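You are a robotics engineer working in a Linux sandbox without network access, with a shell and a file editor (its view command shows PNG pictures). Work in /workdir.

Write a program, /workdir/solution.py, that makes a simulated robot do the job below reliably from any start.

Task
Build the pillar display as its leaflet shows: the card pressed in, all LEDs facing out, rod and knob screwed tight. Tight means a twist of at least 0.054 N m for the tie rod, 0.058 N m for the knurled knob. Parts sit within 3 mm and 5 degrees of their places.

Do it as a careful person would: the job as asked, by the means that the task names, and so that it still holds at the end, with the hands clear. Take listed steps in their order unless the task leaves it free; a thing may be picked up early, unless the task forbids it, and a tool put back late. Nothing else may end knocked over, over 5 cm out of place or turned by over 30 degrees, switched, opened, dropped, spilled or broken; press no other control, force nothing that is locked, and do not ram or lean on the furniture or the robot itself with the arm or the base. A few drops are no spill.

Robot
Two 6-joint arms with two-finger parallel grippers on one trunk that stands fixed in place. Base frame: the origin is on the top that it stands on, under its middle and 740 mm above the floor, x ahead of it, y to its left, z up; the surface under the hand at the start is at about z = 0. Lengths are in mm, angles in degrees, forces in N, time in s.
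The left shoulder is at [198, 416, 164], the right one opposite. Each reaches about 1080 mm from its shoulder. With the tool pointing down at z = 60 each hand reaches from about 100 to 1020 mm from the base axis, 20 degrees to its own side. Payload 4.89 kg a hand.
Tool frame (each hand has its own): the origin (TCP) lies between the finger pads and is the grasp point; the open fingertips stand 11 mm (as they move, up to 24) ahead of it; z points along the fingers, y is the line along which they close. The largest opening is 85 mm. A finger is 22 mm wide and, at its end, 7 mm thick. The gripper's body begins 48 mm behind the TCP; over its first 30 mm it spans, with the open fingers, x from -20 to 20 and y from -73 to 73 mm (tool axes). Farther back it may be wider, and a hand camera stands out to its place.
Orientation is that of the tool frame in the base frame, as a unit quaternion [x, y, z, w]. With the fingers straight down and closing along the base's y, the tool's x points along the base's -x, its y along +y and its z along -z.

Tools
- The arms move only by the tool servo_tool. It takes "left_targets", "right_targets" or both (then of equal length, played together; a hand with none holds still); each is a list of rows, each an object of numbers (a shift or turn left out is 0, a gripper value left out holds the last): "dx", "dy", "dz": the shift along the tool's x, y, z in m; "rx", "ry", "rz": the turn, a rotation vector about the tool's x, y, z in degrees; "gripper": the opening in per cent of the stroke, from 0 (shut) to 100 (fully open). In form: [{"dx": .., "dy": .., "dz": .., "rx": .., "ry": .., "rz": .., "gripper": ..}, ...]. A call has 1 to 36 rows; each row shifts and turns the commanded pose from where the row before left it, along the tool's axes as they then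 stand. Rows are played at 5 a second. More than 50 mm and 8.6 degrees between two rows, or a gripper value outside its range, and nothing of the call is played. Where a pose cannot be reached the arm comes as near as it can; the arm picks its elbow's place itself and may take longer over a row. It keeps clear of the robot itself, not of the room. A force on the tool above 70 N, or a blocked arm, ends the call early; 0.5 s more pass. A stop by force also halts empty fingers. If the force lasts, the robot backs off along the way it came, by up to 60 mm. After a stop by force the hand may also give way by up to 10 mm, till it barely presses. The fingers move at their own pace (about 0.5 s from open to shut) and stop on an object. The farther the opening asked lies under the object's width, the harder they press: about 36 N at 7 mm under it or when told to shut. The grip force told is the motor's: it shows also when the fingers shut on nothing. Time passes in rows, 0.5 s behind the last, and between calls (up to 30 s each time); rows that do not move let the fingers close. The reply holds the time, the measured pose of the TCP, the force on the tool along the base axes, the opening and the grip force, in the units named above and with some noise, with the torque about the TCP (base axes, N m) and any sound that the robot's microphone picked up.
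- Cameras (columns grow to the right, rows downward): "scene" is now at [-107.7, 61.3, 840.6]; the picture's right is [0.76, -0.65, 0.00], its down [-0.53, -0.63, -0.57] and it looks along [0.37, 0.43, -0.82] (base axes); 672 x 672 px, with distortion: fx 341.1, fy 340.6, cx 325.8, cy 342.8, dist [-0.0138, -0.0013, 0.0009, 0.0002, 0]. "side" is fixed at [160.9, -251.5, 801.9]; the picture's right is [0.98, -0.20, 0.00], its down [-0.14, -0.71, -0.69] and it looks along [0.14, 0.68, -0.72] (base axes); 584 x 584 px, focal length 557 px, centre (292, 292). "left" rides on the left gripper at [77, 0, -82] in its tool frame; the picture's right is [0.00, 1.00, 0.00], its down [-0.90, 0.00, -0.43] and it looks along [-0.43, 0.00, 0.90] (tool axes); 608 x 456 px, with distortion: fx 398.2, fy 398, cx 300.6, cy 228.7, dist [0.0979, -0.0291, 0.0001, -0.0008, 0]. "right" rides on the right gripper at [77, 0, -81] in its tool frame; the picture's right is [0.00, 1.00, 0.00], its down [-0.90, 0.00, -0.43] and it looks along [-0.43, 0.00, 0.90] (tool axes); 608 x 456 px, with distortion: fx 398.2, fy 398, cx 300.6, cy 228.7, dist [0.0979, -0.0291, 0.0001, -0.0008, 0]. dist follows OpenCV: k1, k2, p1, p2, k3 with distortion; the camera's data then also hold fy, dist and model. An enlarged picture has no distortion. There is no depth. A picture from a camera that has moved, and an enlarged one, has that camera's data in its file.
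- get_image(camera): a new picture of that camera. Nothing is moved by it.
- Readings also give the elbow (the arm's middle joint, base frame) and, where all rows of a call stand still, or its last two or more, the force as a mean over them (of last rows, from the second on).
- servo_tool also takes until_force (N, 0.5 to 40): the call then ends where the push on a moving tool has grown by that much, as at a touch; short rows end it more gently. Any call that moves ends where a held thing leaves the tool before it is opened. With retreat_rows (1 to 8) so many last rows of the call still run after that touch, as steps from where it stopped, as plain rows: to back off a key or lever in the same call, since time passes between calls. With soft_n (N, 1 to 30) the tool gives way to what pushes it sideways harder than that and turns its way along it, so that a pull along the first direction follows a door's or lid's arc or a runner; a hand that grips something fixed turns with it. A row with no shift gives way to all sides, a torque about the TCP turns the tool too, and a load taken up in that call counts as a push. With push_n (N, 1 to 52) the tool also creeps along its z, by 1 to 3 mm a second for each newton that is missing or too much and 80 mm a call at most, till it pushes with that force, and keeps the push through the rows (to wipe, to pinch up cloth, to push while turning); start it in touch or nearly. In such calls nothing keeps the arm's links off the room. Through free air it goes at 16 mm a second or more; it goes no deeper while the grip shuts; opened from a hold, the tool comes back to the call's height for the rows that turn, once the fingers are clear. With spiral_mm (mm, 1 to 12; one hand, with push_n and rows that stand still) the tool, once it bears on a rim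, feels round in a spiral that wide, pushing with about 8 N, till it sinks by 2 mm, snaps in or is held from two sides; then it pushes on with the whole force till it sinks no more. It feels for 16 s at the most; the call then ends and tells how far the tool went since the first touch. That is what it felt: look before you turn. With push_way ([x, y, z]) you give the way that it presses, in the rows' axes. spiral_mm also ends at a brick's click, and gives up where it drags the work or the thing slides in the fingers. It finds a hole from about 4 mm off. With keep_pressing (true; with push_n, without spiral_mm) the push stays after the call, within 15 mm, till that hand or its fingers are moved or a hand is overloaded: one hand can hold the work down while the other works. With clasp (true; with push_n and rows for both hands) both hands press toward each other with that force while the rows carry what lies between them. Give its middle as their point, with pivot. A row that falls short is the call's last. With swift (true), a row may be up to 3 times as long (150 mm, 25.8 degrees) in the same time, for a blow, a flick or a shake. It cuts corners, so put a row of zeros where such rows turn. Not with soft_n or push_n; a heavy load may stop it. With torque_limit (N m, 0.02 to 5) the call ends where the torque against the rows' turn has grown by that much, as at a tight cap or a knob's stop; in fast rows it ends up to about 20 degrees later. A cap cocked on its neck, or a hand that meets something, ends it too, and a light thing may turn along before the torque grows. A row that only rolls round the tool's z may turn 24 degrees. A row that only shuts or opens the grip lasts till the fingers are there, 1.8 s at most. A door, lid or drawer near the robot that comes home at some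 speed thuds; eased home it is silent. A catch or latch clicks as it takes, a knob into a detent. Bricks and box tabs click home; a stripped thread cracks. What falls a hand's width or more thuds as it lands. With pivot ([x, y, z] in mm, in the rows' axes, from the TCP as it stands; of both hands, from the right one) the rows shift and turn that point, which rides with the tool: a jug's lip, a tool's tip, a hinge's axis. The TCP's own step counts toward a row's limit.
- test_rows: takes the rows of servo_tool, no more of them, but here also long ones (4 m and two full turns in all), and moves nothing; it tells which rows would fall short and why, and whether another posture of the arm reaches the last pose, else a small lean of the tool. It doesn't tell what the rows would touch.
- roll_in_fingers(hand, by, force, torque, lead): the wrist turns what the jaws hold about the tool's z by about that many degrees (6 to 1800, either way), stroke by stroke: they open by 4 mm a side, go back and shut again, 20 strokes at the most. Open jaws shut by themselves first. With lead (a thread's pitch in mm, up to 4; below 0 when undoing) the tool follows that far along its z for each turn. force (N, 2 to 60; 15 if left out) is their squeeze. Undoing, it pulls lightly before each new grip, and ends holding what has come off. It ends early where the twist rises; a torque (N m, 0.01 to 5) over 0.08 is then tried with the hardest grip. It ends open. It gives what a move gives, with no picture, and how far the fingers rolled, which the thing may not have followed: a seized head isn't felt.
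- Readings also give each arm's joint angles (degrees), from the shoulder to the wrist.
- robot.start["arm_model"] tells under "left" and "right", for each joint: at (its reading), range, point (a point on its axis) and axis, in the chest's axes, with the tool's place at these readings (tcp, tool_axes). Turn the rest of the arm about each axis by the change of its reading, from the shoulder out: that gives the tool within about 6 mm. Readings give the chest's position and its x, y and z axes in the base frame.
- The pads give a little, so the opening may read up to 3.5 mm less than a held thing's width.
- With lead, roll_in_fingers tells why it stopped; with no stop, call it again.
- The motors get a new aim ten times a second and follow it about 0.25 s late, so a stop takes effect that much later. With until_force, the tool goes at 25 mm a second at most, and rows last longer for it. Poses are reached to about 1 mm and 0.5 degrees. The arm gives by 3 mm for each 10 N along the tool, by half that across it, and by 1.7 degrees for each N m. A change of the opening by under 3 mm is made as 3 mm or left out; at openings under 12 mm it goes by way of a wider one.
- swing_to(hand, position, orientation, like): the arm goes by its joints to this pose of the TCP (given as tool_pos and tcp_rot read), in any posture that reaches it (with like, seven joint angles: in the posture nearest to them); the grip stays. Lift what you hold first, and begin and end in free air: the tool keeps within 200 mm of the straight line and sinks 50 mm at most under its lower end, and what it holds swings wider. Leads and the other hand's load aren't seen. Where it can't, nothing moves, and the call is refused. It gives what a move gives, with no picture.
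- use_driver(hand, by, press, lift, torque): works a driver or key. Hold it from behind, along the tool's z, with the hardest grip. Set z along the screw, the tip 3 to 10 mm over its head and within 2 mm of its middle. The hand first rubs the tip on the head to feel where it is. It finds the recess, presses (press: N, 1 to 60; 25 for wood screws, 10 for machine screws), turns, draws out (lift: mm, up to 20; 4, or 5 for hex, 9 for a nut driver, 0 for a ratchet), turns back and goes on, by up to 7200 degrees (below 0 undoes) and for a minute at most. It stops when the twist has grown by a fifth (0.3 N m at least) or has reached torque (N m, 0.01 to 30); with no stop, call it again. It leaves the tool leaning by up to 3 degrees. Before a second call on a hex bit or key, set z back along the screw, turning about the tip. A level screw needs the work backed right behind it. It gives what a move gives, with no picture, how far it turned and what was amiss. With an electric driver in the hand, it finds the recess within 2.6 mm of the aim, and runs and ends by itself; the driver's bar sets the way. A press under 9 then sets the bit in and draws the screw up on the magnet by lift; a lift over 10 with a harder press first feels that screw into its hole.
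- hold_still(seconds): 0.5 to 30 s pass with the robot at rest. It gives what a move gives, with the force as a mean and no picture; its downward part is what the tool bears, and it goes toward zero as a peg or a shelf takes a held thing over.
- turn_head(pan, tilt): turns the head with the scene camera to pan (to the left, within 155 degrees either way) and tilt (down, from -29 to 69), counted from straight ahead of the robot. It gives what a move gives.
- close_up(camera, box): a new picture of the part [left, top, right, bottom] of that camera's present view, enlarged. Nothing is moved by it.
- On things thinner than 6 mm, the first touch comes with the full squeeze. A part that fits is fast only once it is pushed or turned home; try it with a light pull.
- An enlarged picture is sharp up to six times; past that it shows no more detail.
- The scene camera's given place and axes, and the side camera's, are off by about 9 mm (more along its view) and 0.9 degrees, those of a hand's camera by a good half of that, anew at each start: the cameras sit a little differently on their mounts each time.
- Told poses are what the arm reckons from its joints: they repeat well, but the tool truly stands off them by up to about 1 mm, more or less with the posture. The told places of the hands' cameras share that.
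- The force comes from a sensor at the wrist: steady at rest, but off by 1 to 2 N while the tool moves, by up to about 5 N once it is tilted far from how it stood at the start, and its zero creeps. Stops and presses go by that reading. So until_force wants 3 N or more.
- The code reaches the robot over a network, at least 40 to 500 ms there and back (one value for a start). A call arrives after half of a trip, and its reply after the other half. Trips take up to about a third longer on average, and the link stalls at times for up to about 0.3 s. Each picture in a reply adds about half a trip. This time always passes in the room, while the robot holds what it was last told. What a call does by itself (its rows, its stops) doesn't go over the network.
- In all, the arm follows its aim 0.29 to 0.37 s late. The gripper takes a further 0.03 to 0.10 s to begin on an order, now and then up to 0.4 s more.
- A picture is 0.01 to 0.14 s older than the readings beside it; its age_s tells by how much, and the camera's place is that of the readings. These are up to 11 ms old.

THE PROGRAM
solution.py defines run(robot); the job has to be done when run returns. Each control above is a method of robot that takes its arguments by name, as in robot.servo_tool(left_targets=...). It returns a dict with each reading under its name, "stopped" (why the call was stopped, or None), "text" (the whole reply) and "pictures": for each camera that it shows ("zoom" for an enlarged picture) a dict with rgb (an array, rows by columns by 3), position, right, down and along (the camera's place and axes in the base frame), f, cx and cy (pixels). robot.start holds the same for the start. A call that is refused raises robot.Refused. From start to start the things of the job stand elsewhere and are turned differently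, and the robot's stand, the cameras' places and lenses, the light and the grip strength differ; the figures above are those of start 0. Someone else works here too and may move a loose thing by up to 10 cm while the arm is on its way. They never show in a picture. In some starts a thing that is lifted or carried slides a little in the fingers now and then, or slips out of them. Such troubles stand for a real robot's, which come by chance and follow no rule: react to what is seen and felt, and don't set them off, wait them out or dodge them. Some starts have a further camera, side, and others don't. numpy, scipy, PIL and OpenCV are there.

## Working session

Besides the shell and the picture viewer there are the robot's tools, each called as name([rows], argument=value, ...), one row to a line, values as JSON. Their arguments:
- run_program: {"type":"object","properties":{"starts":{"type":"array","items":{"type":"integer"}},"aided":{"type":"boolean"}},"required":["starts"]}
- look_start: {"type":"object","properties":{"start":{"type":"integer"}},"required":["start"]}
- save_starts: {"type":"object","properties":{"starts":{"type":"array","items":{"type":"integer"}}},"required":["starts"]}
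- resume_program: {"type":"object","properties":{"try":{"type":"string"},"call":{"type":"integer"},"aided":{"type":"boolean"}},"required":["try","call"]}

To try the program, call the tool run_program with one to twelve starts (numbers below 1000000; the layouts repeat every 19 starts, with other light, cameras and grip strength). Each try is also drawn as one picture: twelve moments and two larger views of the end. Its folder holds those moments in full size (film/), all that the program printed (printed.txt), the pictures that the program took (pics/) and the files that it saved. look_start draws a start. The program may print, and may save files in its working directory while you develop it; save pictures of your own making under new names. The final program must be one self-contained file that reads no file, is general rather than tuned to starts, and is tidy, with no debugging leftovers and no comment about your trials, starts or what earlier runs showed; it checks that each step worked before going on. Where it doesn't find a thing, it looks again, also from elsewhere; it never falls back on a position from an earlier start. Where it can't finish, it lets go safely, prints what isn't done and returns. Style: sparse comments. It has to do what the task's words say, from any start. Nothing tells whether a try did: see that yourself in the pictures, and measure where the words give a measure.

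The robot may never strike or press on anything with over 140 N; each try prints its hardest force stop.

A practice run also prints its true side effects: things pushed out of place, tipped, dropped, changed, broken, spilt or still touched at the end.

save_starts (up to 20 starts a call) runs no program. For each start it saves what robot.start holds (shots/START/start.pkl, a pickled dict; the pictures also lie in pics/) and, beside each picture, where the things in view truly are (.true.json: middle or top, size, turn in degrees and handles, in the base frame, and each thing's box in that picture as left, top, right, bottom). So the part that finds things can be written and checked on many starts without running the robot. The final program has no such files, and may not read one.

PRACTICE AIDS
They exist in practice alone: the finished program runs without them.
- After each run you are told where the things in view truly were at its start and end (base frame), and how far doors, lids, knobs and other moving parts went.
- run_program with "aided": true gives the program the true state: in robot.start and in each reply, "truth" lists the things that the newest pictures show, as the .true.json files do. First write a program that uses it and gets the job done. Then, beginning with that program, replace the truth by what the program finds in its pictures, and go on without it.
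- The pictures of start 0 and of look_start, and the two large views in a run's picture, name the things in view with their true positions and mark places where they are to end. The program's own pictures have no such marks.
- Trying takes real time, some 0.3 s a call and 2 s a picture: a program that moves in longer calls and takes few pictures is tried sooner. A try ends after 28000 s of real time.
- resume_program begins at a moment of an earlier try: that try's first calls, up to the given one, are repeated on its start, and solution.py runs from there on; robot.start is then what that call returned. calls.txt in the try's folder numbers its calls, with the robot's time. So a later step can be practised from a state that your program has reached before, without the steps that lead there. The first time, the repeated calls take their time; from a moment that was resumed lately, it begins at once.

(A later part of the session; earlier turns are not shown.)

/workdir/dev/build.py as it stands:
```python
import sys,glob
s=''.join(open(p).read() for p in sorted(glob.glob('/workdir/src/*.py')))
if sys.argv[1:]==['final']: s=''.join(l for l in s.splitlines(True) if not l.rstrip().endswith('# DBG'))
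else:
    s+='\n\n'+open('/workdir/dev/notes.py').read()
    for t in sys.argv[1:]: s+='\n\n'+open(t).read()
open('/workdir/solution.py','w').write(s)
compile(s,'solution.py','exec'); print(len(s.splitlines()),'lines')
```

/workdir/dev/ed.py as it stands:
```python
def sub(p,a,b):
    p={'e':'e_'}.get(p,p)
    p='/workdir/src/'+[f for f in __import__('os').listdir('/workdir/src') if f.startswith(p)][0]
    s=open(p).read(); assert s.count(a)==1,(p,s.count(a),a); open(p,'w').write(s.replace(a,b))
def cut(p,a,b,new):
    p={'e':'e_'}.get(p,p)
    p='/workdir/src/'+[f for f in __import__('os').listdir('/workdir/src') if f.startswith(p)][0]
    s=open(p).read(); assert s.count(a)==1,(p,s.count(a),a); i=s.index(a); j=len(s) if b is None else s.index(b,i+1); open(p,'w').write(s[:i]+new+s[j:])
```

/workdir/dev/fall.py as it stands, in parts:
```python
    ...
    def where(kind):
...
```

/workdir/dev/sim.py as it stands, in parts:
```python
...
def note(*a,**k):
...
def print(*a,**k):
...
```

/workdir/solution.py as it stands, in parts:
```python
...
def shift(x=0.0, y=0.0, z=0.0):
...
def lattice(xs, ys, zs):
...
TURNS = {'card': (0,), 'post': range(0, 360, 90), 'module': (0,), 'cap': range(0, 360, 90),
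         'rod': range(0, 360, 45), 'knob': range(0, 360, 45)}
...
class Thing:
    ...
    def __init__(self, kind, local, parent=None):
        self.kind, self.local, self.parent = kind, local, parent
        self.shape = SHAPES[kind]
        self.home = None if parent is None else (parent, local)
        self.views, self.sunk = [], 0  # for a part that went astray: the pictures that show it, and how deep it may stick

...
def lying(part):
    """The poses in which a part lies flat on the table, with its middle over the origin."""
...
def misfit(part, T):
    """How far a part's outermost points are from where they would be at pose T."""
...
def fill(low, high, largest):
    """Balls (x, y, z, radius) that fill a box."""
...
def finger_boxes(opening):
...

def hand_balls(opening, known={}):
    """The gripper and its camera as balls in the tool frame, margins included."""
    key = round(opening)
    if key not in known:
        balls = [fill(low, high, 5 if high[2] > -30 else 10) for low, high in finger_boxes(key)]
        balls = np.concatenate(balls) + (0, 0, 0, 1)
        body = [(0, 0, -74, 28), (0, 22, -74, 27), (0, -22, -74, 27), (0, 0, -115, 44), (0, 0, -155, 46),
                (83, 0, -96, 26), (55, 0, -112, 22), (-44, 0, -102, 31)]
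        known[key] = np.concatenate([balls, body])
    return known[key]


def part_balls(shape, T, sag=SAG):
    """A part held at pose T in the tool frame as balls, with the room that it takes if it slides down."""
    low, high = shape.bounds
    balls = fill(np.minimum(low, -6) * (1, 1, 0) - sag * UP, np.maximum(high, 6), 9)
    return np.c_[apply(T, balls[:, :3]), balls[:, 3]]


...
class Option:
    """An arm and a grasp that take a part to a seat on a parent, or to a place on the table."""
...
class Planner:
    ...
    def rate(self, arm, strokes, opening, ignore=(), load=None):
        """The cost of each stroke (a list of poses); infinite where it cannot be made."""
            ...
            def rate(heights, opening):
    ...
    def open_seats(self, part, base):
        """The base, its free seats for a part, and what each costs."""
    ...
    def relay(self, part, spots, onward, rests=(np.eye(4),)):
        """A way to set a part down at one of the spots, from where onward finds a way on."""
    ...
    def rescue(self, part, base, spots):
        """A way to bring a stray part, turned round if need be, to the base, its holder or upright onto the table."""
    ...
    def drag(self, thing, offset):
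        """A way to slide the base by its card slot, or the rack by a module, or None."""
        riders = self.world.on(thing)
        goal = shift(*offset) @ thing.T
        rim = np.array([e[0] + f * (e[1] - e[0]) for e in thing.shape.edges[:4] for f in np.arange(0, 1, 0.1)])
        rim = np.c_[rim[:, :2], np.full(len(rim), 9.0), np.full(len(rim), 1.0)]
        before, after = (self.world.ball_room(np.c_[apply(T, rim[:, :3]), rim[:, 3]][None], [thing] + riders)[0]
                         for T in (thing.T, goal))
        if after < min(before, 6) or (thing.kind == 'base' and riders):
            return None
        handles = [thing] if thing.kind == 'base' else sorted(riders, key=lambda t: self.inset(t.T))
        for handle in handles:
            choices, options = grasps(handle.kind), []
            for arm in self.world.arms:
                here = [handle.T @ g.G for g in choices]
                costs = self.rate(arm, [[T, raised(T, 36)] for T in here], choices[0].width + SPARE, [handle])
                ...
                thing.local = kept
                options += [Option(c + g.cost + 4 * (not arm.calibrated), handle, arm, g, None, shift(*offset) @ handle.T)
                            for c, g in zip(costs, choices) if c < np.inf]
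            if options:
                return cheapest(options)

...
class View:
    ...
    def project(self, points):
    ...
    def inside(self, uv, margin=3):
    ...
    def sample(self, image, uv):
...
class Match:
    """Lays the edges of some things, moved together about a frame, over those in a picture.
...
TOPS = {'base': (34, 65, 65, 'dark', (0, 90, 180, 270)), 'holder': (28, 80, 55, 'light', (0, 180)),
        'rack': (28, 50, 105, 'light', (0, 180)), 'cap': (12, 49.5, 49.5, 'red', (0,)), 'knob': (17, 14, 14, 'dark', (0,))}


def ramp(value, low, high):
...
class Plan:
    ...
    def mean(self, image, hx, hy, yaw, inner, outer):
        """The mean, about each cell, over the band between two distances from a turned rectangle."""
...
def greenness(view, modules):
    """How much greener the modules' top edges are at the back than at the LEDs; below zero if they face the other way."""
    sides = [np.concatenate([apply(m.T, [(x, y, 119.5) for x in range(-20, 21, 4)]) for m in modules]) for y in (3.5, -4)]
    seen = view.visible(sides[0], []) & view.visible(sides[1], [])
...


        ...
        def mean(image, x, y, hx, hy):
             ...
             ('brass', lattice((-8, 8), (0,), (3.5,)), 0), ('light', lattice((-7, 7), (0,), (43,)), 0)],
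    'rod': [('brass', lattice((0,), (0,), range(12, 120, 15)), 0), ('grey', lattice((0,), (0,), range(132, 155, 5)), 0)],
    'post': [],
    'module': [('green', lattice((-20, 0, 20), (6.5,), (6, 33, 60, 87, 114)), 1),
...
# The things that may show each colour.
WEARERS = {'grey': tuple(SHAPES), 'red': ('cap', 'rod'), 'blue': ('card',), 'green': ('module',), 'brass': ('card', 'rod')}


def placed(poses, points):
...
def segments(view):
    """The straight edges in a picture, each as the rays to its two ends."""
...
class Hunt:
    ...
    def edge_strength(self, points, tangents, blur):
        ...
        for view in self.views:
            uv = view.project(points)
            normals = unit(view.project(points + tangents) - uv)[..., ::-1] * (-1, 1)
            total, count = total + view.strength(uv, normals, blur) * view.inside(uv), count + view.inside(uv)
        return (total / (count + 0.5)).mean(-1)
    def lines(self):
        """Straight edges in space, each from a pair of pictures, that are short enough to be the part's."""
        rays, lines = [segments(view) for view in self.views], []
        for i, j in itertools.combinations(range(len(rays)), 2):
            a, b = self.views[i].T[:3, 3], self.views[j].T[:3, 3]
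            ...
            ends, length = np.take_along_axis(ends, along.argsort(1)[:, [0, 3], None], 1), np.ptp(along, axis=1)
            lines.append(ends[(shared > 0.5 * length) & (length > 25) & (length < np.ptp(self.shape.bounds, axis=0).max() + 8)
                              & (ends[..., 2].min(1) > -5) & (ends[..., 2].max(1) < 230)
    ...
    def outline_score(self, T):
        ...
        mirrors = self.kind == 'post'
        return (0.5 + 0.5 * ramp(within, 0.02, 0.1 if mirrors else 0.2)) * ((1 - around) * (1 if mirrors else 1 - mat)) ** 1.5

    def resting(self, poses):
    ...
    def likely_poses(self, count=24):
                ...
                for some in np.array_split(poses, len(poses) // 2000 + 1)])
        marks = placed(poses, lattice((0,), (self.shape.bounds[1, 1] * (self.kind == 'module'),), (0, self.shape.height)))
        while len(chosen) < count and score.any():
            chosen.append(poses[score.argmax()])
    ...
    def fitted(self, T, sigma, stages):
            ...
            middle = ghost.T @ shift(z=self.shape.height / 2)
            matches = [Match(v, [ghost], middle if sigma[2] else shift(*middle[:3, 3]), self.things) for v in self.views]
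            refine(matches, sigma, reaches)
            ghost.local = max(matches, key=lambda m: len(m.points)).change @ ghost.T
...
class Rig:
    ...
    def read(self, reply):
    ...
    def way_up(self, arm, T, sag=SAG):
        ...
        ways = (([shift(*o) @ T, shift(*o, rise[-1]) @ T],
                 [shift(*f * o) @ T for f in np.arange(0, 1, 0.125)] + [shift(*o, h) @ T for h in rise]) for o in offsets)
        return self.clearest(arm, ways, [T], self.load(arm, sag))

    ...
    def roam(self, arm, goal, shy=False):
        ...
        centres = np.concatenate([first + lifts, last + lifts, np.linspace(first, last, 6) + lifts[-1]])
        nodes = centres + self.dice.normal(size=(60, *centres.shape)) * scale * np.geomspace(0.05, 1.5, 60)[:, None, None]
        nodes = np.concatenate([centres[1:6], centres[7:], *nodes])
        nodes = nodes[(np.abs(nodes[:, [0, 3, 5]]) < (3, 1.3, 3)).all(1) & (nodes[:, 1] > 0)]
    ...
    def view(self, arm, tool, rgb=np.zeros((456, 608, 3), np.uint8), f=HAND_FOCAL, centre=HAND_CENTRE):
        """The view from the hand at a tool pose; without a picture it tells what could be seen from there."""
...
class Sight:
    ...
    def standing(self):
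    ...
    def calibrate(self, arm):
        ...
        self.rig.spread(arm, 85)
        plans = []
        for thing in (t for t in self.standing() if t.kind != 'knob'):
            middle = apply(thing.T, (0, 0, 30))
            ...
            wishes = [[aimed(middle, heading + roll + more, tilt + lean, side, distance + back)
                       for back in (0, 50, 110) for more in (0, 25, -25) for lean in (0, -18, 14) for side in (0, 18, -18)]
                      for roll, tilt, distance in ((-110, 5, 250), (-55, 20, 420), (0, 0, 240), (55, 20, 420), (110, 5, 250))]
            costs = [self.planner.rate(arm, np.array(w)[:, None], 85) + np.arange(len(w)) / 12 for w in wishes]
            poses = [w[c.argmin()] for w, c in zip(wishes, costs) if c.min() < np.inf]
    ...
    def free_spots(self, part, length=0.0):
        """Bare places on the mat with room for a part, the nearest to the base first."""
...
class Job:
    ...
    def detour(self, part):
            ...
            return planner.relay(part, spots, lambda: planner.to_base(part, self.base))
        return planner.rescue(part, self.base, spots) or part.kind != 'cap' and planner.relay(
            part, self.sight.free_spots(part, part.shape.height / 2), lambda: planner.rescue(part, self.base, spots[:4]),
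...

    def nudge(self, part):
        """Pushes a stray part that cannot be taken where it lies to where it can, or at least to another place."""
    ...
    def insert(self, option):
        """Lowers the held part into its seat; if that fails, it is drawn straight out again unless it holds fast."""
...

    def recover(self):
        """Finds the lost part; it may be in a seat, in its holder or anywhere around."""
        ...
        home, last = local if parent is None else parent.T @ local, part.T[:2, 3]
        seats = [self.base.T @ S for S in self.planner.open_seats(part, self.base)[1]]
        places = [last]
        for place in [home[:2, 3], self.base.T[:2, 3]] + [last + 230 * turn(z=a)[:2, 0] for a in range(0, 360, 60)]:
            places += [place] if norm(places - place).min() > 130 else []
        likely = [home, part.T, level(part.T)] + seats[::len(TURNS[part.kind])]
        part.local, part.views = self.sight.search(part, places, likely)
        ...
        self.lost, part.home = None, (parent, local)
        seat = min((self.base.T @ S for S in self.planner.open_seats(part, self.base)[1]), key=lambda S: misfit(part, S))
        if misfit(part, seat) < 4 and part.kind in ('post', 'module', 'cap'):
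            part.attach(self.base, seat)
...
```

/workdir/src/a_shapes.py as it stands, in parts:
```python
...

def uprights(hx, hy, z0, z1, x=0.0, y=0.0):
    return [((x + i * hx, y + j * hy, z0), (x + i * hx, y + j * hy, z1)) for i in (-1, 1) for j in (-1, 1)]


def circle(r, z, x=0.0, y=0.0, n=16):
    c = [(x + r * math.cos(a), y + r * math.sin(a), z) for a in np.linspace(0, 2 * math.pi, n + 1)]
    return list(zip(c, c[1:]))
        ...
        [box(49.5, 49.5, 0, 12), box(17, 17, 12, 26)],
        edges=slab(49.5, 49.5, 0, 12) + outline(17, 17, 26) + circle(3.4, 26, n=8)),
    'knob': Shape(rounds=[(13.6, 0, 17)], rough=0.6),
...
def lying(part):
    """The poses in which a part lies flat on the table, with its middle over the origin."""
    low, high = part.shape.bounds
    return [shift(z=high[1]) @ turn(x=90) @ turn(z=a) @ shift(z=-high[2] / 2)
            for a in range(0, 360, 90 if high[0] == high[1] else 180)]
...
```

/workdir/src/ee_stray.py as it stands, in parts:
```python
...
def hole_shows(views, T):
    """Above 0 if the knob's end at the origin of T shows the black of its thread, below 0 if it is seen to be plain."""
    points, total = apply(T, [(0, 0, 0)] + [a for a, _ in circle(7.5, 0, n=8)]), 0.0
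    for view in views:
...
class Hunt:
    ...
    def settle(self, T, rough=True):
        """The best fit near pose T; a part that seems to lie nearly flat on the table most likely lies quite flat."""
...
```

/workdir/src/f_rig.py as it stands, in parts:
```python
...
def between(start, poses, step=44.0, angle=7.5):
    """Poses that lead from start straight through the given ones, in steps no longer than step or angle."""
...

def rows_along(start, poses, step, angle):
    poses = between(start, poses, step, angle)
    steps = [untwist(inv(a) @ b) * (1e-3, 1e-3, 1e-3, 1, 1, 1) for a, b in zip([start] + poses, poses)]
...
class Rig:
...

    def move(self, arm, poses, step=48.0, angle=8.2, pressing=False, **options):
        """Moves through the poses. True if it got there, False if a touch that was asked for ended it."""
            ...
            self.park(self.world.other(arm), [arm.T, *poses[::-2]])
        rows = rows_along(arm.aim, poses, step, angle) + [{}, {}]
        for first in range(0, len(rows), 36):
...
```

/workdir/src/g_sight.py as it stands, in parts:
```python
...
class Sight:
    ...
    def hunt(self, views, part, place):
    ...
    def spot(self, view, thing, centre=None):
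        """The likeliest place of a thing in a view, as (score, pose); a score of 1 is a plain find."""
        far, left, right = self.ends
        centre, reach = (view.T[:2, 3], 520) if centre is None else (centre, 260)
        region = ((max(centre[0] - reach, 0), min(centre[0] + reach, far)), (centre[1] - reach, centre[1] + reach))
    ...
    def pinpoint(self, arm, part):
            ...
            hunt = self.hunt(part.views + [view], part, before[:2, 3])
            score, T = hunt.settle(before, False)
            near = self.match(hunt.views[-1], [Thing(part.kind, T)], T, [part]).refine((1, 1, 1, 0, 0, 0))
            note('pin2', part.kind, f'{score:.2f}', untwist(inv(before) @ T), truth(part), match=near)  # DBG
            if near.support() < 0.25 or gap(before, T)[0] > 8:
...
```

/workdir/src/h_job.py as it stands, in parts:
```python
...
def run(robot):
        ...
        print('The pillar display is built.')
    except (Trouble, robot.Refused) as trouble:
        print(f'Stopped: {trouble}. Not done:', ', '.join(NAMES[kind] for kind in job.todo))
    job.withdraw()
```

```bash
cd /workdir; python3 - <<'E'
import sys; sys.path.insert(0,'dev')
from ed import *
sub('a',"        self.views, self.sunk = [], 0  # for a part that went astray: the pictures that show it, and how deep it may stick",
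"        self.views, self.sunk = [], 0  # of a stray part: the pictures that show it, and how deep it may stick")
sub('c',"""                options += [Option(c + g.cost + 4 * (not arm.calibrated), handle, arm, g, None, shift(*offset) @ handle.T)
""","""                costs += 4 * (not arm.calibrated)
                options += [Option(c + g.cost, handle, arm, g, None, shift(*offset) @ handle.T)
""")
sub('e',"""'rack': (28, 50, 105, 'light', (0, 180)), 'cap': (12, 49.5, 49.5, 'red', (0,)), 'knob': (17, 14, 14, 'dark', (0,))}""",
"""'rack': (28, 50, 105, 'light', (0, 180)), 'cap': (12, 49.5, 49.5, 'red', (0,)),
        'knob': (17, 14, 14, 'dark', (0,))}""")
sub('e','''"""How much greener the modules' top edges are at the back than at the LEDs; below zero if they face the other way."""''',
'''"""How much greener the modules' tops are at the back than at the LEDs; below zero if they face the other way."""''')
sub('e',"[(x, y, 119.5) for x in range(-20, 21, 4)]) for m","lattice(range(-20, 21, 4), (y,), (119.5,))) for m")
sub('e',"""(119.5,))) for m in modules]) for y in (3.5, -4)]""","""(119.5,))) for m in modules])
             for y in (3.5, -4)]""")
sub('ee',"""range(12, 120, 15)), 0), ('grey',""","""range(12, 120, 15)), 0),
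            ('grey',""")
sub('ee',"""'green': ('module',), 'brass': ('card', 'rod')}""","""'green': ('module',),
           'brass': ('card', 'rod')}""")
sub('ee',"""        rays, lines = [segments(view) for view in self.views], []
""","""        rays, lines, longest = [segments(view) for view in self.views], [], np.ptp(self.shape.bounds, axis=0).max()
""")
sub('ee',"(length < np.ptp(self.shape.bounds, axis=0).max() + 8)","(length < longest + 8)")
sub('ee',"""            uv = view.project(points)
            score *= 0.5 + 0.5 * np.where(view.inside(uv), view.sample(cv2.dilate(own, np.ones((7, 7))), uv), 0.6).mean(1)
""","""            uv, own = view.project(points), cv2.dilate(own, np.ones((7, 7)))
            score *= 0.5 + 0.5 * np.where(view.inside(uv), view.sample(own, uv), 0.6).mean(1)
""")
sub('ee',"""        return (0.5 + 0.5 * ramp(within, 0.02, 0.1 if mirrors else 0.2)) * ((1 - around) * (1 if mirrors else 1 - mat)) ** 1.5
""","""        filled = 0.5 + 0.5 * ramp(within, 0.02, 0.1 if mirrors else 0.2)
        return filled * ((1 - around) * (1 if mirrors else 1 - mat)) ** 1.5
""")
sub('ee',"""        marks = placed(poses, lattice((0,), (self.shape.bounds[1, 1] * (self.kind == 'module'),), (0, self.shape.height)))
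""","""        back = self.shape.bounds[1, 1] * (self.kind == 'module')
        marks = placed(poses, lattice((0,), (back,), (0, self.shape.height)))
""")
sub('ee',"""            matches = [Match(v, [ghost], middle if sigma[2] else shift(*middle[:3, 3]), self.things) for v in self.views]
""","""            frame = middle if sigma[2] else shift(*middle[:3, 3])
            matches = [Match(view, [ghost], frame, self.things) for view in self.views]
""")
sub('f',""" + [shift(*o, h) @ T for h in rise]) for o in offsets)""",""" + [shift(*o, h) @ T for h in rise])
                for o in offsets)""")
sub('f',"""        nodes = centres + self.dice.normal(size=(60, *centres.shape)) * scale * np.geomspace(0.05, 1.5, 60)[:, None, None]
""","""        spreads = scale * np.geomspace(0.05, 1.5, 60)[:, None, None]
        nodes = centres + self.dice.normal(size=(60, *centres.shape)) * spreads
""")
sub('g',"""        plans = []
        for thing in (t for t in self.standing() if t.kind != 'knob'):""","""        plans, stations = [], ((-110, 5, 250), (-55, 20, 420), (0, 0, 240), (55, 20, 420), (110, 5, 250))
        changes = list(itertools.product((0, 50, 110), (0, 25, -25), (0, -18, 14), (0, 18, -18)))
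        for thing in (t for t in self.standing() if t.kind != 'knob'):""")
cut('g',"""                       for back in (0, 50, 110) for more""","""            costs = [self.planner.rate(arm, np.array(w)""","""                       for back, more, lean, side in changes] for roll, tilt, distance in stations]
""")
cut('h',"""        return planner.rescue(part, self.base, spots) or part.kind != 'cap'""","""    def nudge(self, part):""","""        option = planner.rescue(part, self.base, spots)
        if option or part.kind == 'cap':
            return option
        return planner.relay(part, self.sight.free_spots(part, part.shape.height / 2),
                             lambda: planner.rescue(part, self.base, spots[:4]), lying(part))

""")
sub('h',"""        seat = min((self.base.T @ S for S in self.planner.open_seats(part, self.base)[1]), key=lambda S: misfit(part, S))
""","""        seat = min(self.open_seats(part), key=lambda S: misfit(part, S))
""")
sub('h',"""        seats = [self.base.T @ S for S in self.planner.open_seats(part, self.base)[1]]
""","")
sub('h',"+ seats[::len(TURNS[part.kind])]","+ self.open_seats(part)[::len(TURNS[part.kind])]")
sub('h',"""    def recover(self):""","""    def open_seats(self, part):
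        return [self.base.T @ seat for seat in self.planner.open_seats(part, self.base)[1]]

    def recover(self):""")
cut('b',"def hand_balls(opening, known={}):","def part_balls(",'''@lru_cache(128)
def hand_model(opening):
    balls = [fill(low, high, 5 if high[2] > -30 else 10) for low, high in finger_boxes(opening)]
    body = [(0, 0, -74, 28), (0, 22, -74, 27), (0, -22, -74, 27), (0, 0, -115, 44), (0, 0, -155, 46),
            (83, 0, -96, 26), (55, 0, -112, 22), (-44, 0, -102, 31)]
    return np.concatenate([np.concatenate(balls) + (0, 0, 0, 1), body])


def hand_balls(opening):
    """The gripper and its camera as balls in the tool frame, margins included."""
    return hand_model(round(opening))


''')
E
cat > dev/unused.py <<'E'
import ast,collections,builtins,sys
s=open('/workdir/solution.py').read(); t=ast.parse(s)
use=collections.Counter()
for n in ast.walk(t):
    if isinstance(n,ast.Name) and isinstance(n.ctx,ast.Load): use[n.id]+=1
    if isinstance(n,ast.Attribute) and isinstance(n.ctx,ast.Load): use[n.attr]+=1
for n in ast.walk(t):
    if isinstance(n,(ast.FunctionDef,ast.ClassDef)) and not use[n.name] and not n.name.startswith('__'): print('unused def',n.name)
    if isinstance(n,ast.Attribute) and isinstance(n.ctx,ast.Store) and not use[n.attr]: print('unused attr',n.attr,n.lineno)
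    if isinstance(n,ast.alias) and not use[n.asname or n.name]: print('unused import',n.name)
    if isinstance(n,ast.FunctionDef):
        loads={m.id for m in ast.walk(n) if isinstance(m,ast.Name) and isinstance(m.ctx,ast.Load)}
        st={m.id for m in ast.walk(n) if isinstance(m,ast.Name) and isinstance(m.ctx,ast.Store)}|{a.arg for a in n.args.args}
        for x in st-loads-{'_','self'}: print('unused local',n.name,x)
for n in t.body:
    if isinstance(n,ast.Assign):
        for m in ast.walk(n.targets[0]):
            if isinstance(m,ast.Name) and not use[m.id]: print('unused global',m.id)
# undefined names
import symtable
g={x.get_name() for x in symtable.symtable(s,'s','exec').get_symbols() if x.is_assigned() or x.is_imported() or x.is_namespace()}
def walk(tb):
    for x in tb.get_symbols():
        if x.is_global() and x.is_referenced() and x.get_name() not in g and not hasattr(builtins,x.get_name()): print('UNDEFINED',tb.get_name(),x.get_name())
    for c in tb.get_children(): walk(c)
walk(symtable.symtable(s,'s','exec'))
# defaults never overridden
calls=collections.defaultdict(list)
for n in ast.walk(t):
    if isinstance(n,ast.Call):
        f=n.func; calls[f.id if isinstance(f,ast.Name) else getattr(f,'attr',None)].append(n)
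for c in [t]+[n for n in t.body if isinstance(n,ast.ClassDef)]:
    for n in c.body:
        if isinstance(n,ast.FunctionDef) and n.args.defaults:
            A=[a.arg for a in n.args.args if a.arg!='self']; name=c.name if n.name=='__init__' else n.name
            for i,a in list(enumerate(A))[len(A)-len(n.args.defaults):]:
                if not any(len(k.args)>i or any(isinstance(x,ast.Starred) for x in k.args) or any(w.arg==a for w in k.keywords) for k in calls[name]): print('default only',name,a)
print([i+1 for i,l in enumerate(s.splitlines()) if len(l)>120 or l!=l.rstrip()])
E
python3 dev/build.py final; python3 dev/unused.py; grep -n "#" solution.py | grep -v "# -----" | cut -c1-150; python3 dev/build.py
```

```text
2751 lines
unused local lying low
unused def run
unused local spot right
unused local spot left
unused local pinpoint score
default only uprights x
default only circle x
default only circle y
default only odd_lines count
default only knob_poses count
default only likely_poses count
default only move angle
default only persist attempts
[]
167:# How far above its seat a part meets the mouth that takes it.
169:# Turns about its own axis that leave a part the same.
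182:        self.views, self.sunk = [], 0  # of a stray part: the pictures that show it, and how deep it may stick
263:PAD = 12.0  # a grasp's point lies this far ahead of the TCP
264:SAG = 24.0  # how far a part may slide in the fingers and still be held
266:OVERHEAD = 190.0  # above everything on the table
317:    HOUSING = ((70, 64), (115, 72), (147, 77))  # the shoulder as balls along its axis
425:        self.shunned = {arm: [] for arm in arms}  # poses that an arm has failed to get to
496:SPARE, LOOSE = 18.0, 8.0  # the opening over a part's width when taking it and when letting go
497:FIRST_TURN = range(0, 151, 15)  # the steps of the turn that starts a thread
570:        self.rim = self.stroke - 1  # the least height at which the part has stood beside its seat
715:                if (way @ T[:3, :2] * T[2, :2]).max() < 0.08:  # the lowest corner leads, so as not to ride up
1034:SURE = {'base': 0.7, 'holder': 0.6, 'rack': 0.42, 'cap': 0.65, 'knob': 0.75}  # the score of a plain find
1035:# The height of a thing's top, its half sizes, its colour, and the turns that have to be told apart.
1216:# Long edges by which a part is hooked onto a line in space.
1225:# Colours on a part: where they are, and on which face along y (0 for any).
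1237:# The things that may show each colour.
1556:    tall = part.shape.height > 100 or part.kind == 'card' and arm.opening < 30  # else a swing does not show
2287:TIGHT = 0.08  # N m
2843 lines
```

```bash
cd /workdir; python3 - <<'E'
import sys; sys.path.insert(0,'dev')
from ed import *
sub('a',"""    low, high = part.shape.bounds
    return [shift(z=high[1])""","""    high = part.shape.bounds[1]
    return [shift(z=high[1])""")
sub('g',"""        far, left, right = self.ends
        centre, reach""","""        far = self.ends[0]
        centre, reach""")
sub('g',"score, T = hunt.settle(before, False)","_, T = hunt.settle(before, False)")
sub('g',"note('pin2', part.kind, f'{score:.2f}',","note('pin2', part.kind, f'{_:.2f}',")
sub('a',"""def uprights(hx, hy, z0, z1, x=0.0, y=0.0):
    return [((x + i * hx, y + j * hy, z0), (x + i * hx, y + j * hy, z1))""","""def uprights(hx, hy, z0, z1, y=0.0):
    return [((i * hx, y + j * hy, z0), (i * hx, y + j * hy, z1))""")
sub('a',"""def circle(r, z, x=0.0, y=0.0, n=16):
    c = [(x + r * math.cos(a), y + r * math.sin(a), z) for a in np.linspace(0, 2 * math.pi, n + 1)]""","""def circle(r, z):
    c = [(r * math.cos(a), r * math.sin(a), z) for a in np.linspace(0, 2 * math.pi, 9)]""")
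sub('a',"circle(3.4, 26, n=8)","circle(3.4, 26)")
sub('ee',"circle(7.5, 0, n=8)","circle(7.5, 0)")
sub('f',"def move(self, arm, poses, step=48.0, angle=8.2, pressing=False, **options):","def move(self, arm, poses, step=48.0, pressing=False, **options):")
sub('f',"rows_along(arm.aim, poses, step, angle) + [{}, {}]","rows_along(arm.aim, poses, step) + [{}, {}]")
sub('f',"""def rows_along(start, poses, step, angle):
    poses = between(start, poses, step, angle)""","""def rows_along(start, poses, step):
    poses = between(start, poses, step, 8.2)""")
sub('h',"except (Trouble, robot.Refused) as trouble:","except Exception as trouble:")
sub('h',"""        print(f'Stopped: {trouble}. Not done:',""","""        note('STOP', __import__('traceback').format_exc())  # DBG
        print(f'Stopped: {trouble}. Not done:',""")
E
grep -n "circle(" src/*.py; python3 dev/build.py final; python3 dev/unused.py; python3 dev/build.py; export OMP_NUM_THREADS=1 OPENBLAS_NUM_THREADS=1; (timeout 500 python3 dev/full.py 0 2 > /tmp/f1.txt 2>&1 &); timeout 500 python3 dev/full.py 1 2 > /tmp/f2.txt 2>&1; sleep 5; cut -c1-160 /tmp/f1.txt /tmp/f2.txt
```

```text
src/a_shapes.py:103:def circle(r, z):
src/a_shapes.py:155:        edges=slab(49.5, 49.5, 0, 12) + outline(17, 17, 26) + circle(3.4, 26)),
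src/ee_stray.py:100:    points, total = apply(T, [(0, 0, 0)] + [a for a, _ in circle(7.5, 0)]), 0.0
2751 lines
unused def run
default only odd_lines count
default only knob_poses count
default only likely_poses count
default only persist attempts
[]
2844 lines
L0 ok 18s rows 1317 ['room [0. 0.] [30.  5.]'] cL3 rL1 pL0 pL0 pL1 pL5 mL7 mL7 mL8 mL7 cL1 kL4
L2 ok 13s rows 1243 [] cR3 rR0 pR1 pR0 pR0 pR1 mR6 mR5 mR6 mR6 cR0 kR4
L4 ok 13s rows 1278 [] cL4 rL1 pL2 pL1 pL1 pL0 mL4 mL6 mL6 mL7 cL0 kL3
L6 ok 17s rows 1415 ['room [15. -1.] [0. 0.]'] cL3 rL0 pL0 pL0 pL0 pL2 mL6 mL8 mL8 mL7 cL0 kL4* kL6
L8 ok 15s rows 1337 ['room [59. 12.] [0. 0.]'] cL4 rL0 pL0 pL0 pL0 pL1 mL6 mL7 mL8 mL7 cL0 kL3
L10 ok 17s rows 1387 ['room [15. -1.] [0. 0.]'] cL3 rL1 pL0 pL0 pL2 pL3 mL7 mL8 mL7 mL8 cL1 kL5
L12 ok 15s rows 1452 ['room [15. -1.] [0. 0.]'] cL3 rL0 pL0 pL0 pL0 pL0 mL5 mL6 mL6 mL6 cL0 kL4* kL3
L14 ok 14s rows 1318 [] cL3 rL0 pL2 pL1 pL1 pL1 mL4 mL5 mL7 mL8 cL1 kL5
L16 ok 12s rows 1245 [] cR4 rR0 pR0 pR0 pR0 pR0 mR8 mR8 mR6 mR6 cR0 kR4
L18 ok 13s rows 1259 [] cL4 rL2 pL1 pL1 pL0 pL0 mL6 mL6 mL7 mL6 cL0 kL3
L1 ok 14s rows 1322 [] cR3 rR0 pR0 pR1 pR0 pR0 mR5 mR6 mR6 mR6 cR4 kR3
L3 ok 30s rows 1636 [] cR10 rL1 pL0 pL0 pL1 pL2 mL6 mR6 mR7 mR5 cL0 kR4
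L5 ok 14s rows 1264 [] cR4 rR0 pR0 pR1 pR0 pR1 mR6 mR5 mR6 mR6 cR4 kR3
L7 ok 13s rows 1290 [] cR4 rR0 pR0 pR0 pR1 pR0 mR5 mR6 mR5 mR6 cR2 kR3
L9 ok 13s rows 1352 [] cL3 rL0 pL0 pL0 pL0 pL0 mL5 mL6 mL6 mL6 cL0 kL3
L11 ok 16s rows 1479 ['room [45. -6.] [0. 0.]'] cL8 rL1 pL1 pL1 pL1 pL5 mL7 mL8 mL7 mL8 cL2 kL4* kL4
L13 ok 14s rows 1281 [] cL3 rL0 pL0 pL0 pL0 pL0 mL5 mL6 mL8 mL7 cL0 kL3
L15 ok 18s rows 1404 ['room [73. 18.] [23. 19.]'] cL7 rL0 pL0 pL2 pL5 pL5 mL7 mL7 mL8 mL8 cL0 kL4
L17 ok 13s rows 1263 [] cL3 rL1 pL0 pL0 pL1 pL1 mL5 mL8 mL7 mL7 cL2 kL4
```

run_program(starts=[110,111,112,113,114,115])

```text
start 110: the program ran to its end; ended at 1026 s after 366 calls; force stops 0; side effects: none; picture: runs/051_start110/film.png
truly, at the start (base frame, mm): pillar base middle [246.0, 572.0, 21.0], turned -99.0 degrees; corner post middle [366.0, 701.0, 75.0], turned -72.0 degrees; corner post middle [383.0, 648.0, 75.0], turned -72.0 degrees; corner post middle [427.0, 721.0, 75.0], turned -72.0 degrees; corner post middle [444.0, 668.0, 75.0], turned -72.0 degrees; narrow led module middle [206.0, 362.0, 64.0], turned -76.0 degrees; narrow led module middle [259.0, 376.0, 64.0], turned -76.0 degrees; narrow led module middle [311.0, 389.0, 64.0], turned -76.0 degrees; narrow led module middle [364.0, 402.0, 64.0], turned -76.0 degrees; pillar cap middle [408.0, 227.0, 13.0], turned -96.0 degrees; player card middle [461.0, 616.0, 34.0], turned -72.0 degrees; tie rod middle [397.0, 597.0, 83.0], turned -72.0 degrees; knurled knob middle [471.0, 500.0, 9.0], turned -40.0 degrees; carrying handle middle [471.0, -70.0, 26.0], turned -90.0 degrees; side lock middle [409.0, -38.0, 16.0], turned -90.0 degrees; lock holder middle [435.0, -70.0, 7.0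], turned -90.0 degrees
truly, at the end (base frame, mm): pillar base middle [271.0, 591.0, 21.0], turned -99.0 degrees; corner post middle [314.0, 622.0, 85.0], turned -10.0 degrees; corner post middle [303.0, 548.0, 85.0], turned -9.0 degrees; corner post middle [240.0, 634.0, 85.0], turned 171.0 degrees; corner post middle [229.0, 560.0, 85.0], turned -99.0 degrees; narrow led module middle [278.0, 629.0, 94.0], turned 171.0 degrees; narrow led module middle [308.0, 585.0, 94.0], turned 81.0 degrees; narrow led module middle [266.0, 554.0, 94.0], turned -9.0 degrees; narrow led module middle [235.0, 597.0, 94.0], turned -99.0 degrees; pillar cap middle [271.0, 591.0, 161.0], turned -9.0 degrees; player card middle [288.0, 587.0, 65.0], turned -99.0 degrees; tie rod middle [271.0, 591.0, 105.0], turned -48.0 degrees; knurled knob middle [271.0, 591.0, 182.0], turned -45.0 degrees; post holder middle [414.0, 658.0, 14.0], turned -72.0 degrees; module holder middle [286.0, 382.0, 14.0], turned -76.0 degrees; pillar leaflet middle [614.0, 477.0, 133.0], turned -93.0 degrees
The pillar display is built.

start 111: the program ran to its end; ended at 1039 s after 365 calls; force stops 0; side effects: none; picture: runs/051_start111/film.png
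truly, at the start (base frame, mm): pillar base middle [252.0, -52.0, 21.0], turned 79.0 degrees; corner post middle [307.0, 201.0, 75.0], turned -130.0 degrees; corner post middle [272.0, 159.0, 75.0], turned -130.0 degrees; corner post middle [356.0, 160.0, 75.0], turned -130.0 degrees; corner post middle [321.0, 118.0, 75.0], turned -130.0 degrees; narrow led module middle [206.0, -206.0, 64.0], turned -104.0 degrees; narrow led module middle [259.0, -219.0, 64.0], turned -104.0 degrees; narrow led module middle [311.0, -232.0, 64.0], turned -104.0 degrees; narrow led module middle [364.0, -245.0, 64.0], turned -104.0 degrees; pillar cap middle [414.0, -379.0, 13.0], turned -179.0 degrees; player card middle [286.0, 76.0, 34.0], turned -130.0 degrees; tie rod middle [235.0, 120.0, 83.0], turned -130.0 degrees; knurled knob middle [371.0, -75.0, 9.0], turned -19.0 degrees; pillar leaflet middle [536.0, 0.0, 133.0], turned -89.0 degrees; carrying handle middle [421.0, -570.0, 26.0], turned -90.0 degrees; side lock middle [359.0, -538.0, 16.0], turned -90.0 degrees
truly, at the end (base frame, mm): pillar base middle [252.0, -53.0, 21.0], turned 79.0 degrees; corner post middle [222.0, -9.0, 85.0], turned -101.0 degrees; corner post middle [208.0, -82.0, 85.0], turned -101.0 degrees; corner post middle [282.0, -96.0, 85.0], turned -101.0 degrees; corner post middle [296.0, -23.0, 85.0], turned -101.0 degrees; narrow led module middle [215.0, -45.0, 94.0], turned -100.0 degrees; narrow led module middle [259.0, -16.0, 94.0], turned 169.0 degrees; narrow led module middle [289.0, -59.0, 94.0], turned 79.0 degrees; narrow led module middle [245.0, -89.0, 94.0], turned -11.0 degrees; pillar cap middle [252.0, -52.0, 161.0], turned -101.0 degrees; player card middle [235.0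, -48.0, 65.0], turned 79.0 degrees; tie rod middle [252.0, -53.0, 105.0], turned -142.0 degrees; knurled knob middle [252.0, -53.0, 183.0], turned -71.0 degrees; module holder middle [285.0, -226.0, 14.0], turned -104.0 degrees; post holder middle [296.0, 139.0, 14.0], turned -130.0 degrees; pillar leaflet middle [536.0, 0.0, 133.0], turned -89.0 degrees
The pillar display is built.

start 112: the program ran to its end; ended at 966 s after 357 calls; force stops 0; side effects: none; picture: runs/051_start112/film.png
truly, at the start (base frame, mm): pillar base middle [229.0, 222.0, 21.0], turned -39.0 degrees; corner post middle [422.0, 313.0, 75.0], turned -101.0 degrees; corner post middle [412.0, 259.0, 75.0], turned -101.0 degrees; corner post middle [485.0, 301.0, 75.0], turned -101.0 degrees; corner post middle [475.0, 247.0, 75.0], turned -101.0 degrees; narrow led module middle [200.0, 37.0, 64.0], turned -84.0 degrees; narrow led module middle [254.0, 42.0, 64.0], turned -84.0 degrees; narrow led module middle [308.0, 48.0, 64.0], turned -84.0 degrees; narrow led module middle [362.0, 54.0, 64.0], turned -84.0 degrees; pillar cap middle [449.0, -213.0, 13.0], turned -63.0 degrees; player card middle [465.0, 193.0, 34.0], turned -101.0 degrees; tie rod middle [399.0, 207.0, 83.0], turned -101.0 degrees; knurled knob middle [234.0, -83.0, 9.0], turned 17.0 degrees; pillar leaflet middle [624.0, 140.0, 133.0], turned -90.0 degrees; post holder middle [443.0, 253.0, 14.0], turned -101.0 degrees; module holder middle [281.0, 45.0, 14.0], turned -84.0 degrees
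truly, at the end (base frame, mm): pillar base middle [229.0, 222.0, 21.0], turned -39.0 degrees; corner post middle [282.0, 228.0, 85.0], turned -128.0 degrees; corner post middle [235.0, 169.0, 85.0], turned -129.0 degrees; corner post middle [223.0, 275.0, 85.0], turned -128.0 degrees; corner post middle [176.0, 216.0, 85.0], turned -129.0 degrees; narrow led module middle [259.0, 199.0, 94.0], turned 51.0 degrees; narrow led module middle [206.0, 193.0, 94.0], turned -38.0 degrees; narrow led module middle [252.0, 252.0, 94.0], turned 142.0 degrees; narrow led module middle [200.0, 245.0, 94.0], turned -128.0 degrees; pillar cap middle [229.0, 222.0, 161.0], turned 52.0 degrees; player card middle [240.0, 235.0, 65.0], turned -38.0 degrees; tie rod middle [229.0, 222.0, 105.0], turned -33.0 degrees; knurled knob middle [229.0, 222.0, 183.0], turned 50.0 degrees; module holder middle [281.0, 45.0, 14.0], turned -84.0 degrees; post holder middle [444.0, 252.0, 14.0], turned -100.0 degrees; pillar leaflet middle [624.0, 140.0, 133.0], turned -90.0 degrees
Trying again: the knob stands otherwise than it was thought to.
The pillar display is built.

start 113: the program ran to its end; ended at 1668 s after 636 calls; force stops 0; side effects: none; picture: runs/051_start113/film.png
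truly, at the start (base frame, mm): pillar base middle [390.0, 468.0, 21.0], turned 73.0 degrees; corner post middle [422.0, 743.0, 75.0], turned -106.0 degrees; corner post middle [407.0, 690.0, 75.0], turned -106.0 degrees; corner post middle [483.0, 726.0, 75.0], turned -106.0 degrees; corner post middle [469.0, 673.0, 75.0], turned -106.0 degrees; narrow led module middle [253.0, 302.0, 64.0], turned -93.0 degrees; narrow led module middle [307.0, 299.0, 64.0], turned -93.0 degrees; narrow led module middle [361.0, 296.0, 64.0], turned -93.0 degrees; narrow led module middle [415.0, 293.0, 64.0], turned -93.0 degrees; pillar cap middle [374.0, 116.0, 13.0], turned 78.0 degrees; player card middle [454.0, 619.0, 34.0], turned -106.0 degrees; tie rod middle [390.0, 639.0, 83.0], turned -106.0 degrees; knurled knob middle [222.0, 97.0, 9.0], turned 0.0 degrees; magnet foot middle [312.0, -14.0, 18.0], turned -90.0 degrees; side lock middle [409.0, -38.0, 16.0], turned -90.0 degrees; carrying handle middle [471.0, -70.0, 26.0], turned -90.0 degrees
truly, at the end (base frame, mm): pillar base middle [390.0, 468.0, 21.0], turned 73.0 degrees; corner post middle [437.0, 493.0, 85.0], turned -107.0 degrees; corner post middle [415.0, 422.0, 85.0], turned 163.0 degrees; corner post middle [344.0, 443.0, 85.0], turned -107.0 degrees; corner post middle [365.0, 515.0, 85.0], turned -107.0 degrees; narrow led module middle [401.0, 504.0, 94.0], turned 163.0 degrees; narrow led module middle [426.0, 457.0, 94.0], turned 73.0 degrees; narrow led module middle [379.0, 432.0, 94.0], turned -17.0 degrees; narrow led module middle [355.0, 479.0, 94.0], turned -107.0 degrees; pillar cap middle [390.0, 468.0, 161.0], turned 163.0 degrees; player card middle [374.0, 473.0, 65.0], turned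 73.0 degrees; tie rod middle [390.0, 468.0, 105.0], turned -151.0 degrees; knurled knob middle [390.0, 468.0, 182.0], turned -52.0 degrees; pillar leaflet middle [624.0, 490.0, 133.0], turned -90.0 degrees; module holder middle [346.0, 296.0, 14.0], turned -92.0 degrees; post holder middle [438.0, 681.0, 14.0], turned -106.0 degrees
Trying again: the module does not go in.
Trying again: the cap left the fingers.
Trying again: the knob left the fingers.
The pillar display is built.

start 114: the program ran to its end; ended at 1114 s after 368 calls; force stops 0; side effects: none; picture: runs/051_start114/film.png
truly, at the start (base frame, mm): pillar base middle [269.0, 458.0, 21.0], turned 47.0 degrees; corner post middle [273.0, 703.0, 75.0], turned -74.0 degrees; corner post middle [288.0, 650.0, 75.0], turned -74.0 degrees; corner post middle [335.0, 721.0, 75.0], turned -74.0 degrees; corner post middle [350.0, 668.0, 75.0], turned -74.0 degrees; narrow led module middle [289.0, 300.0, 64.0], turned -90.0 degrees; narrow led module middle [343.0, 300.0, 64.0], turned -90.0 degrees; narrow led module middle [397.0, 300.0, 64.0], turned -90.0 degrees; narrow led module middle [451.0, 300.0, 64.0], turned -90.0 degrees; pillar cap middle [218.0, 150.0, 13.0], turned -179.0 degrees; player card middle [365.0, 615.0, 34.0], turned -74.0 degrees; tie rod middle [300.0, 598.0, 83.0], turned -74.0 degrees; knurled knob middle [321.0, 165.0, 9.0], turned -33.0 degrees; carrying handle middle [471.0, -70.0, 26.0], turned -90.0 degrees; side lock middle [409.0, -38.0, 16.0], turned -90.0 degrees; lock holder middle [435.0, -70.0, 7.0], turned -90.0 degrees
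truly, at the end (base frame, mm): pillar base middle [298.0, 462.0, 21.0], turned 45.0 degrees; corner post middle [298.0, 515.0, 85.0], turned -135.0 degrees; corner post middle [352.0, 463.0, 85.0], turned -135.0 degrees; corner post middle [299.0, 409.0, 85.0], turned -136.0 degrees; corner post middle [245.0, 462.0, 85.0], turned -135.0 degrees; narrow led module middle [326.0, 489.0, 94.0], turned 135.0 degrees; narrow led module middle [325.0, 436.0, 94.0], turned 46.0 degrees; narrow led module middle [271.0, 489.0, 94.0], turned -136.0 degrees; narrow led module middle [272.0, 436.0, 94.0], turned -44.0 degrees; pillar cap middle [299.0, 462.0, 161.0], turned -135.0 degrees; player card middle [286.0, 474.0, 65.0], turned 46.0 degrees; tie rod middle [298.0, 462.0, 105.0], turned -84.0 degrees; knurled knob middle [298.0, 462.0, 183.0], turned -29.0 degrees; module holder middle [370.0, 300.0, 14.0], turned -90.0 degrees; post holder middle [319.0, 659.0, 14.0], turned -74.0 degrees; locating pin middle [312.0, -126.0, 20.0], turned -90.0 degrees
The pillar display is built.

start 115: the program ran to its end; ended at 1476 s after 476 calls; force stops 0; side effects: none; picture: runs/051_start115/film.png
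truly, at the start (base frame, mm): pillar base middle [257.0, -7.0, 21.0], turned -76.0 degrees; corner post middle [175.0, 256.0, 75.0], turned -71.0 degrees; corner post middle [194.0, 205.0, 75.0], turned -71.0 degrees; corner post middle [236.0, 278.0, 75.0], turned -71.0 degrees; corner post middle [254.0, 226.0, 75.0], turned -71.0 degrees; narrow led module middle [242.0, -229.0, 64.0], turned -88.0 degrees; narrow led module middle [296.0, -227.0, 64.0], turned -88.0 degrees; narrow led module middle [350.0, -225.0, 64.0], turned -88.0 degrees; narrow led module middle [404.0, -223.0, 64.0], turned -88.0 degrees; pillar cap middle [208.0, -375.0, 13.0], turned -81.0 degrees; player card middle [273.0, 174.0, 34.0], turned -71.0 degrees; tie rod middle [209.0, 154.0, 83.0], turned -71.0 degrees; knurled knob middle [120.0, -109.0, 9.0], turned 37.0 degrees; pillar leaflet middle [562.0, 93.0, 133.0], turned -87.0 degrees; carrying handle middle [421.0, -570.0, 26.0], turned -90.0 degrees; side lock middle [359.0, -538.0, 16.0], turned -90.0 degrees
truly, at the end (base frame, mm): pillar base middle [257.0, -8.0, 21.0], turned -76.0 degrees; corner post middle [303.0, -35.0, 85.0], turned -166.0 degrees; corner post middle [285.0, 38.0, 85.0], turned -166.0 degrees; corner post middle [230.0, -53.0, 85.0], turned -166.0 degrees; corner post middle [212.0, 20.0, 85.0], turned -166.0 degrees; narrow led module middle [266.0, -44.0, 94.0], turned 14.0 degrees; narrow led module middle [248.0, 29.0, 94.0], turned -166.0 degrees; narrow led module middle [220.0, -17.0, 94.0], turned -76.0 degrees; narrow led module middle [294.0, 2.0, 94.0], turned 104.0 degrees; pillar cap middle [257.0, -8.0, 161.0], turned -76.0 degrees; player card middle [274.0, -4.0, 65.0],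 turned -76.0 degrees; tie rod middle [257.0, -8.0, 105.0], turned -74.0 degrees; knurled knob middle [257.0, -8.0, 183.0], turned 73.0 degrees; post holder middle [225.0, 216.0, 14.0], turned -70.0 degrees; module holder middle [323.0, -226.0, 14.0], turned -88.0 degrees; pillar leaflet middle [562.0, 93.0, 133.0], turned -87.0 degrees
Trying again: the holder stands otherwise than it was thought to.
Trying again: the knob stands otherwise than it was thought to.
Trying again: the knob has to be looked at again.
Trying again: the knob could not be taken where it lay.
Trying again: the knob could not be taken where it lay.
The pillar display is built.
```

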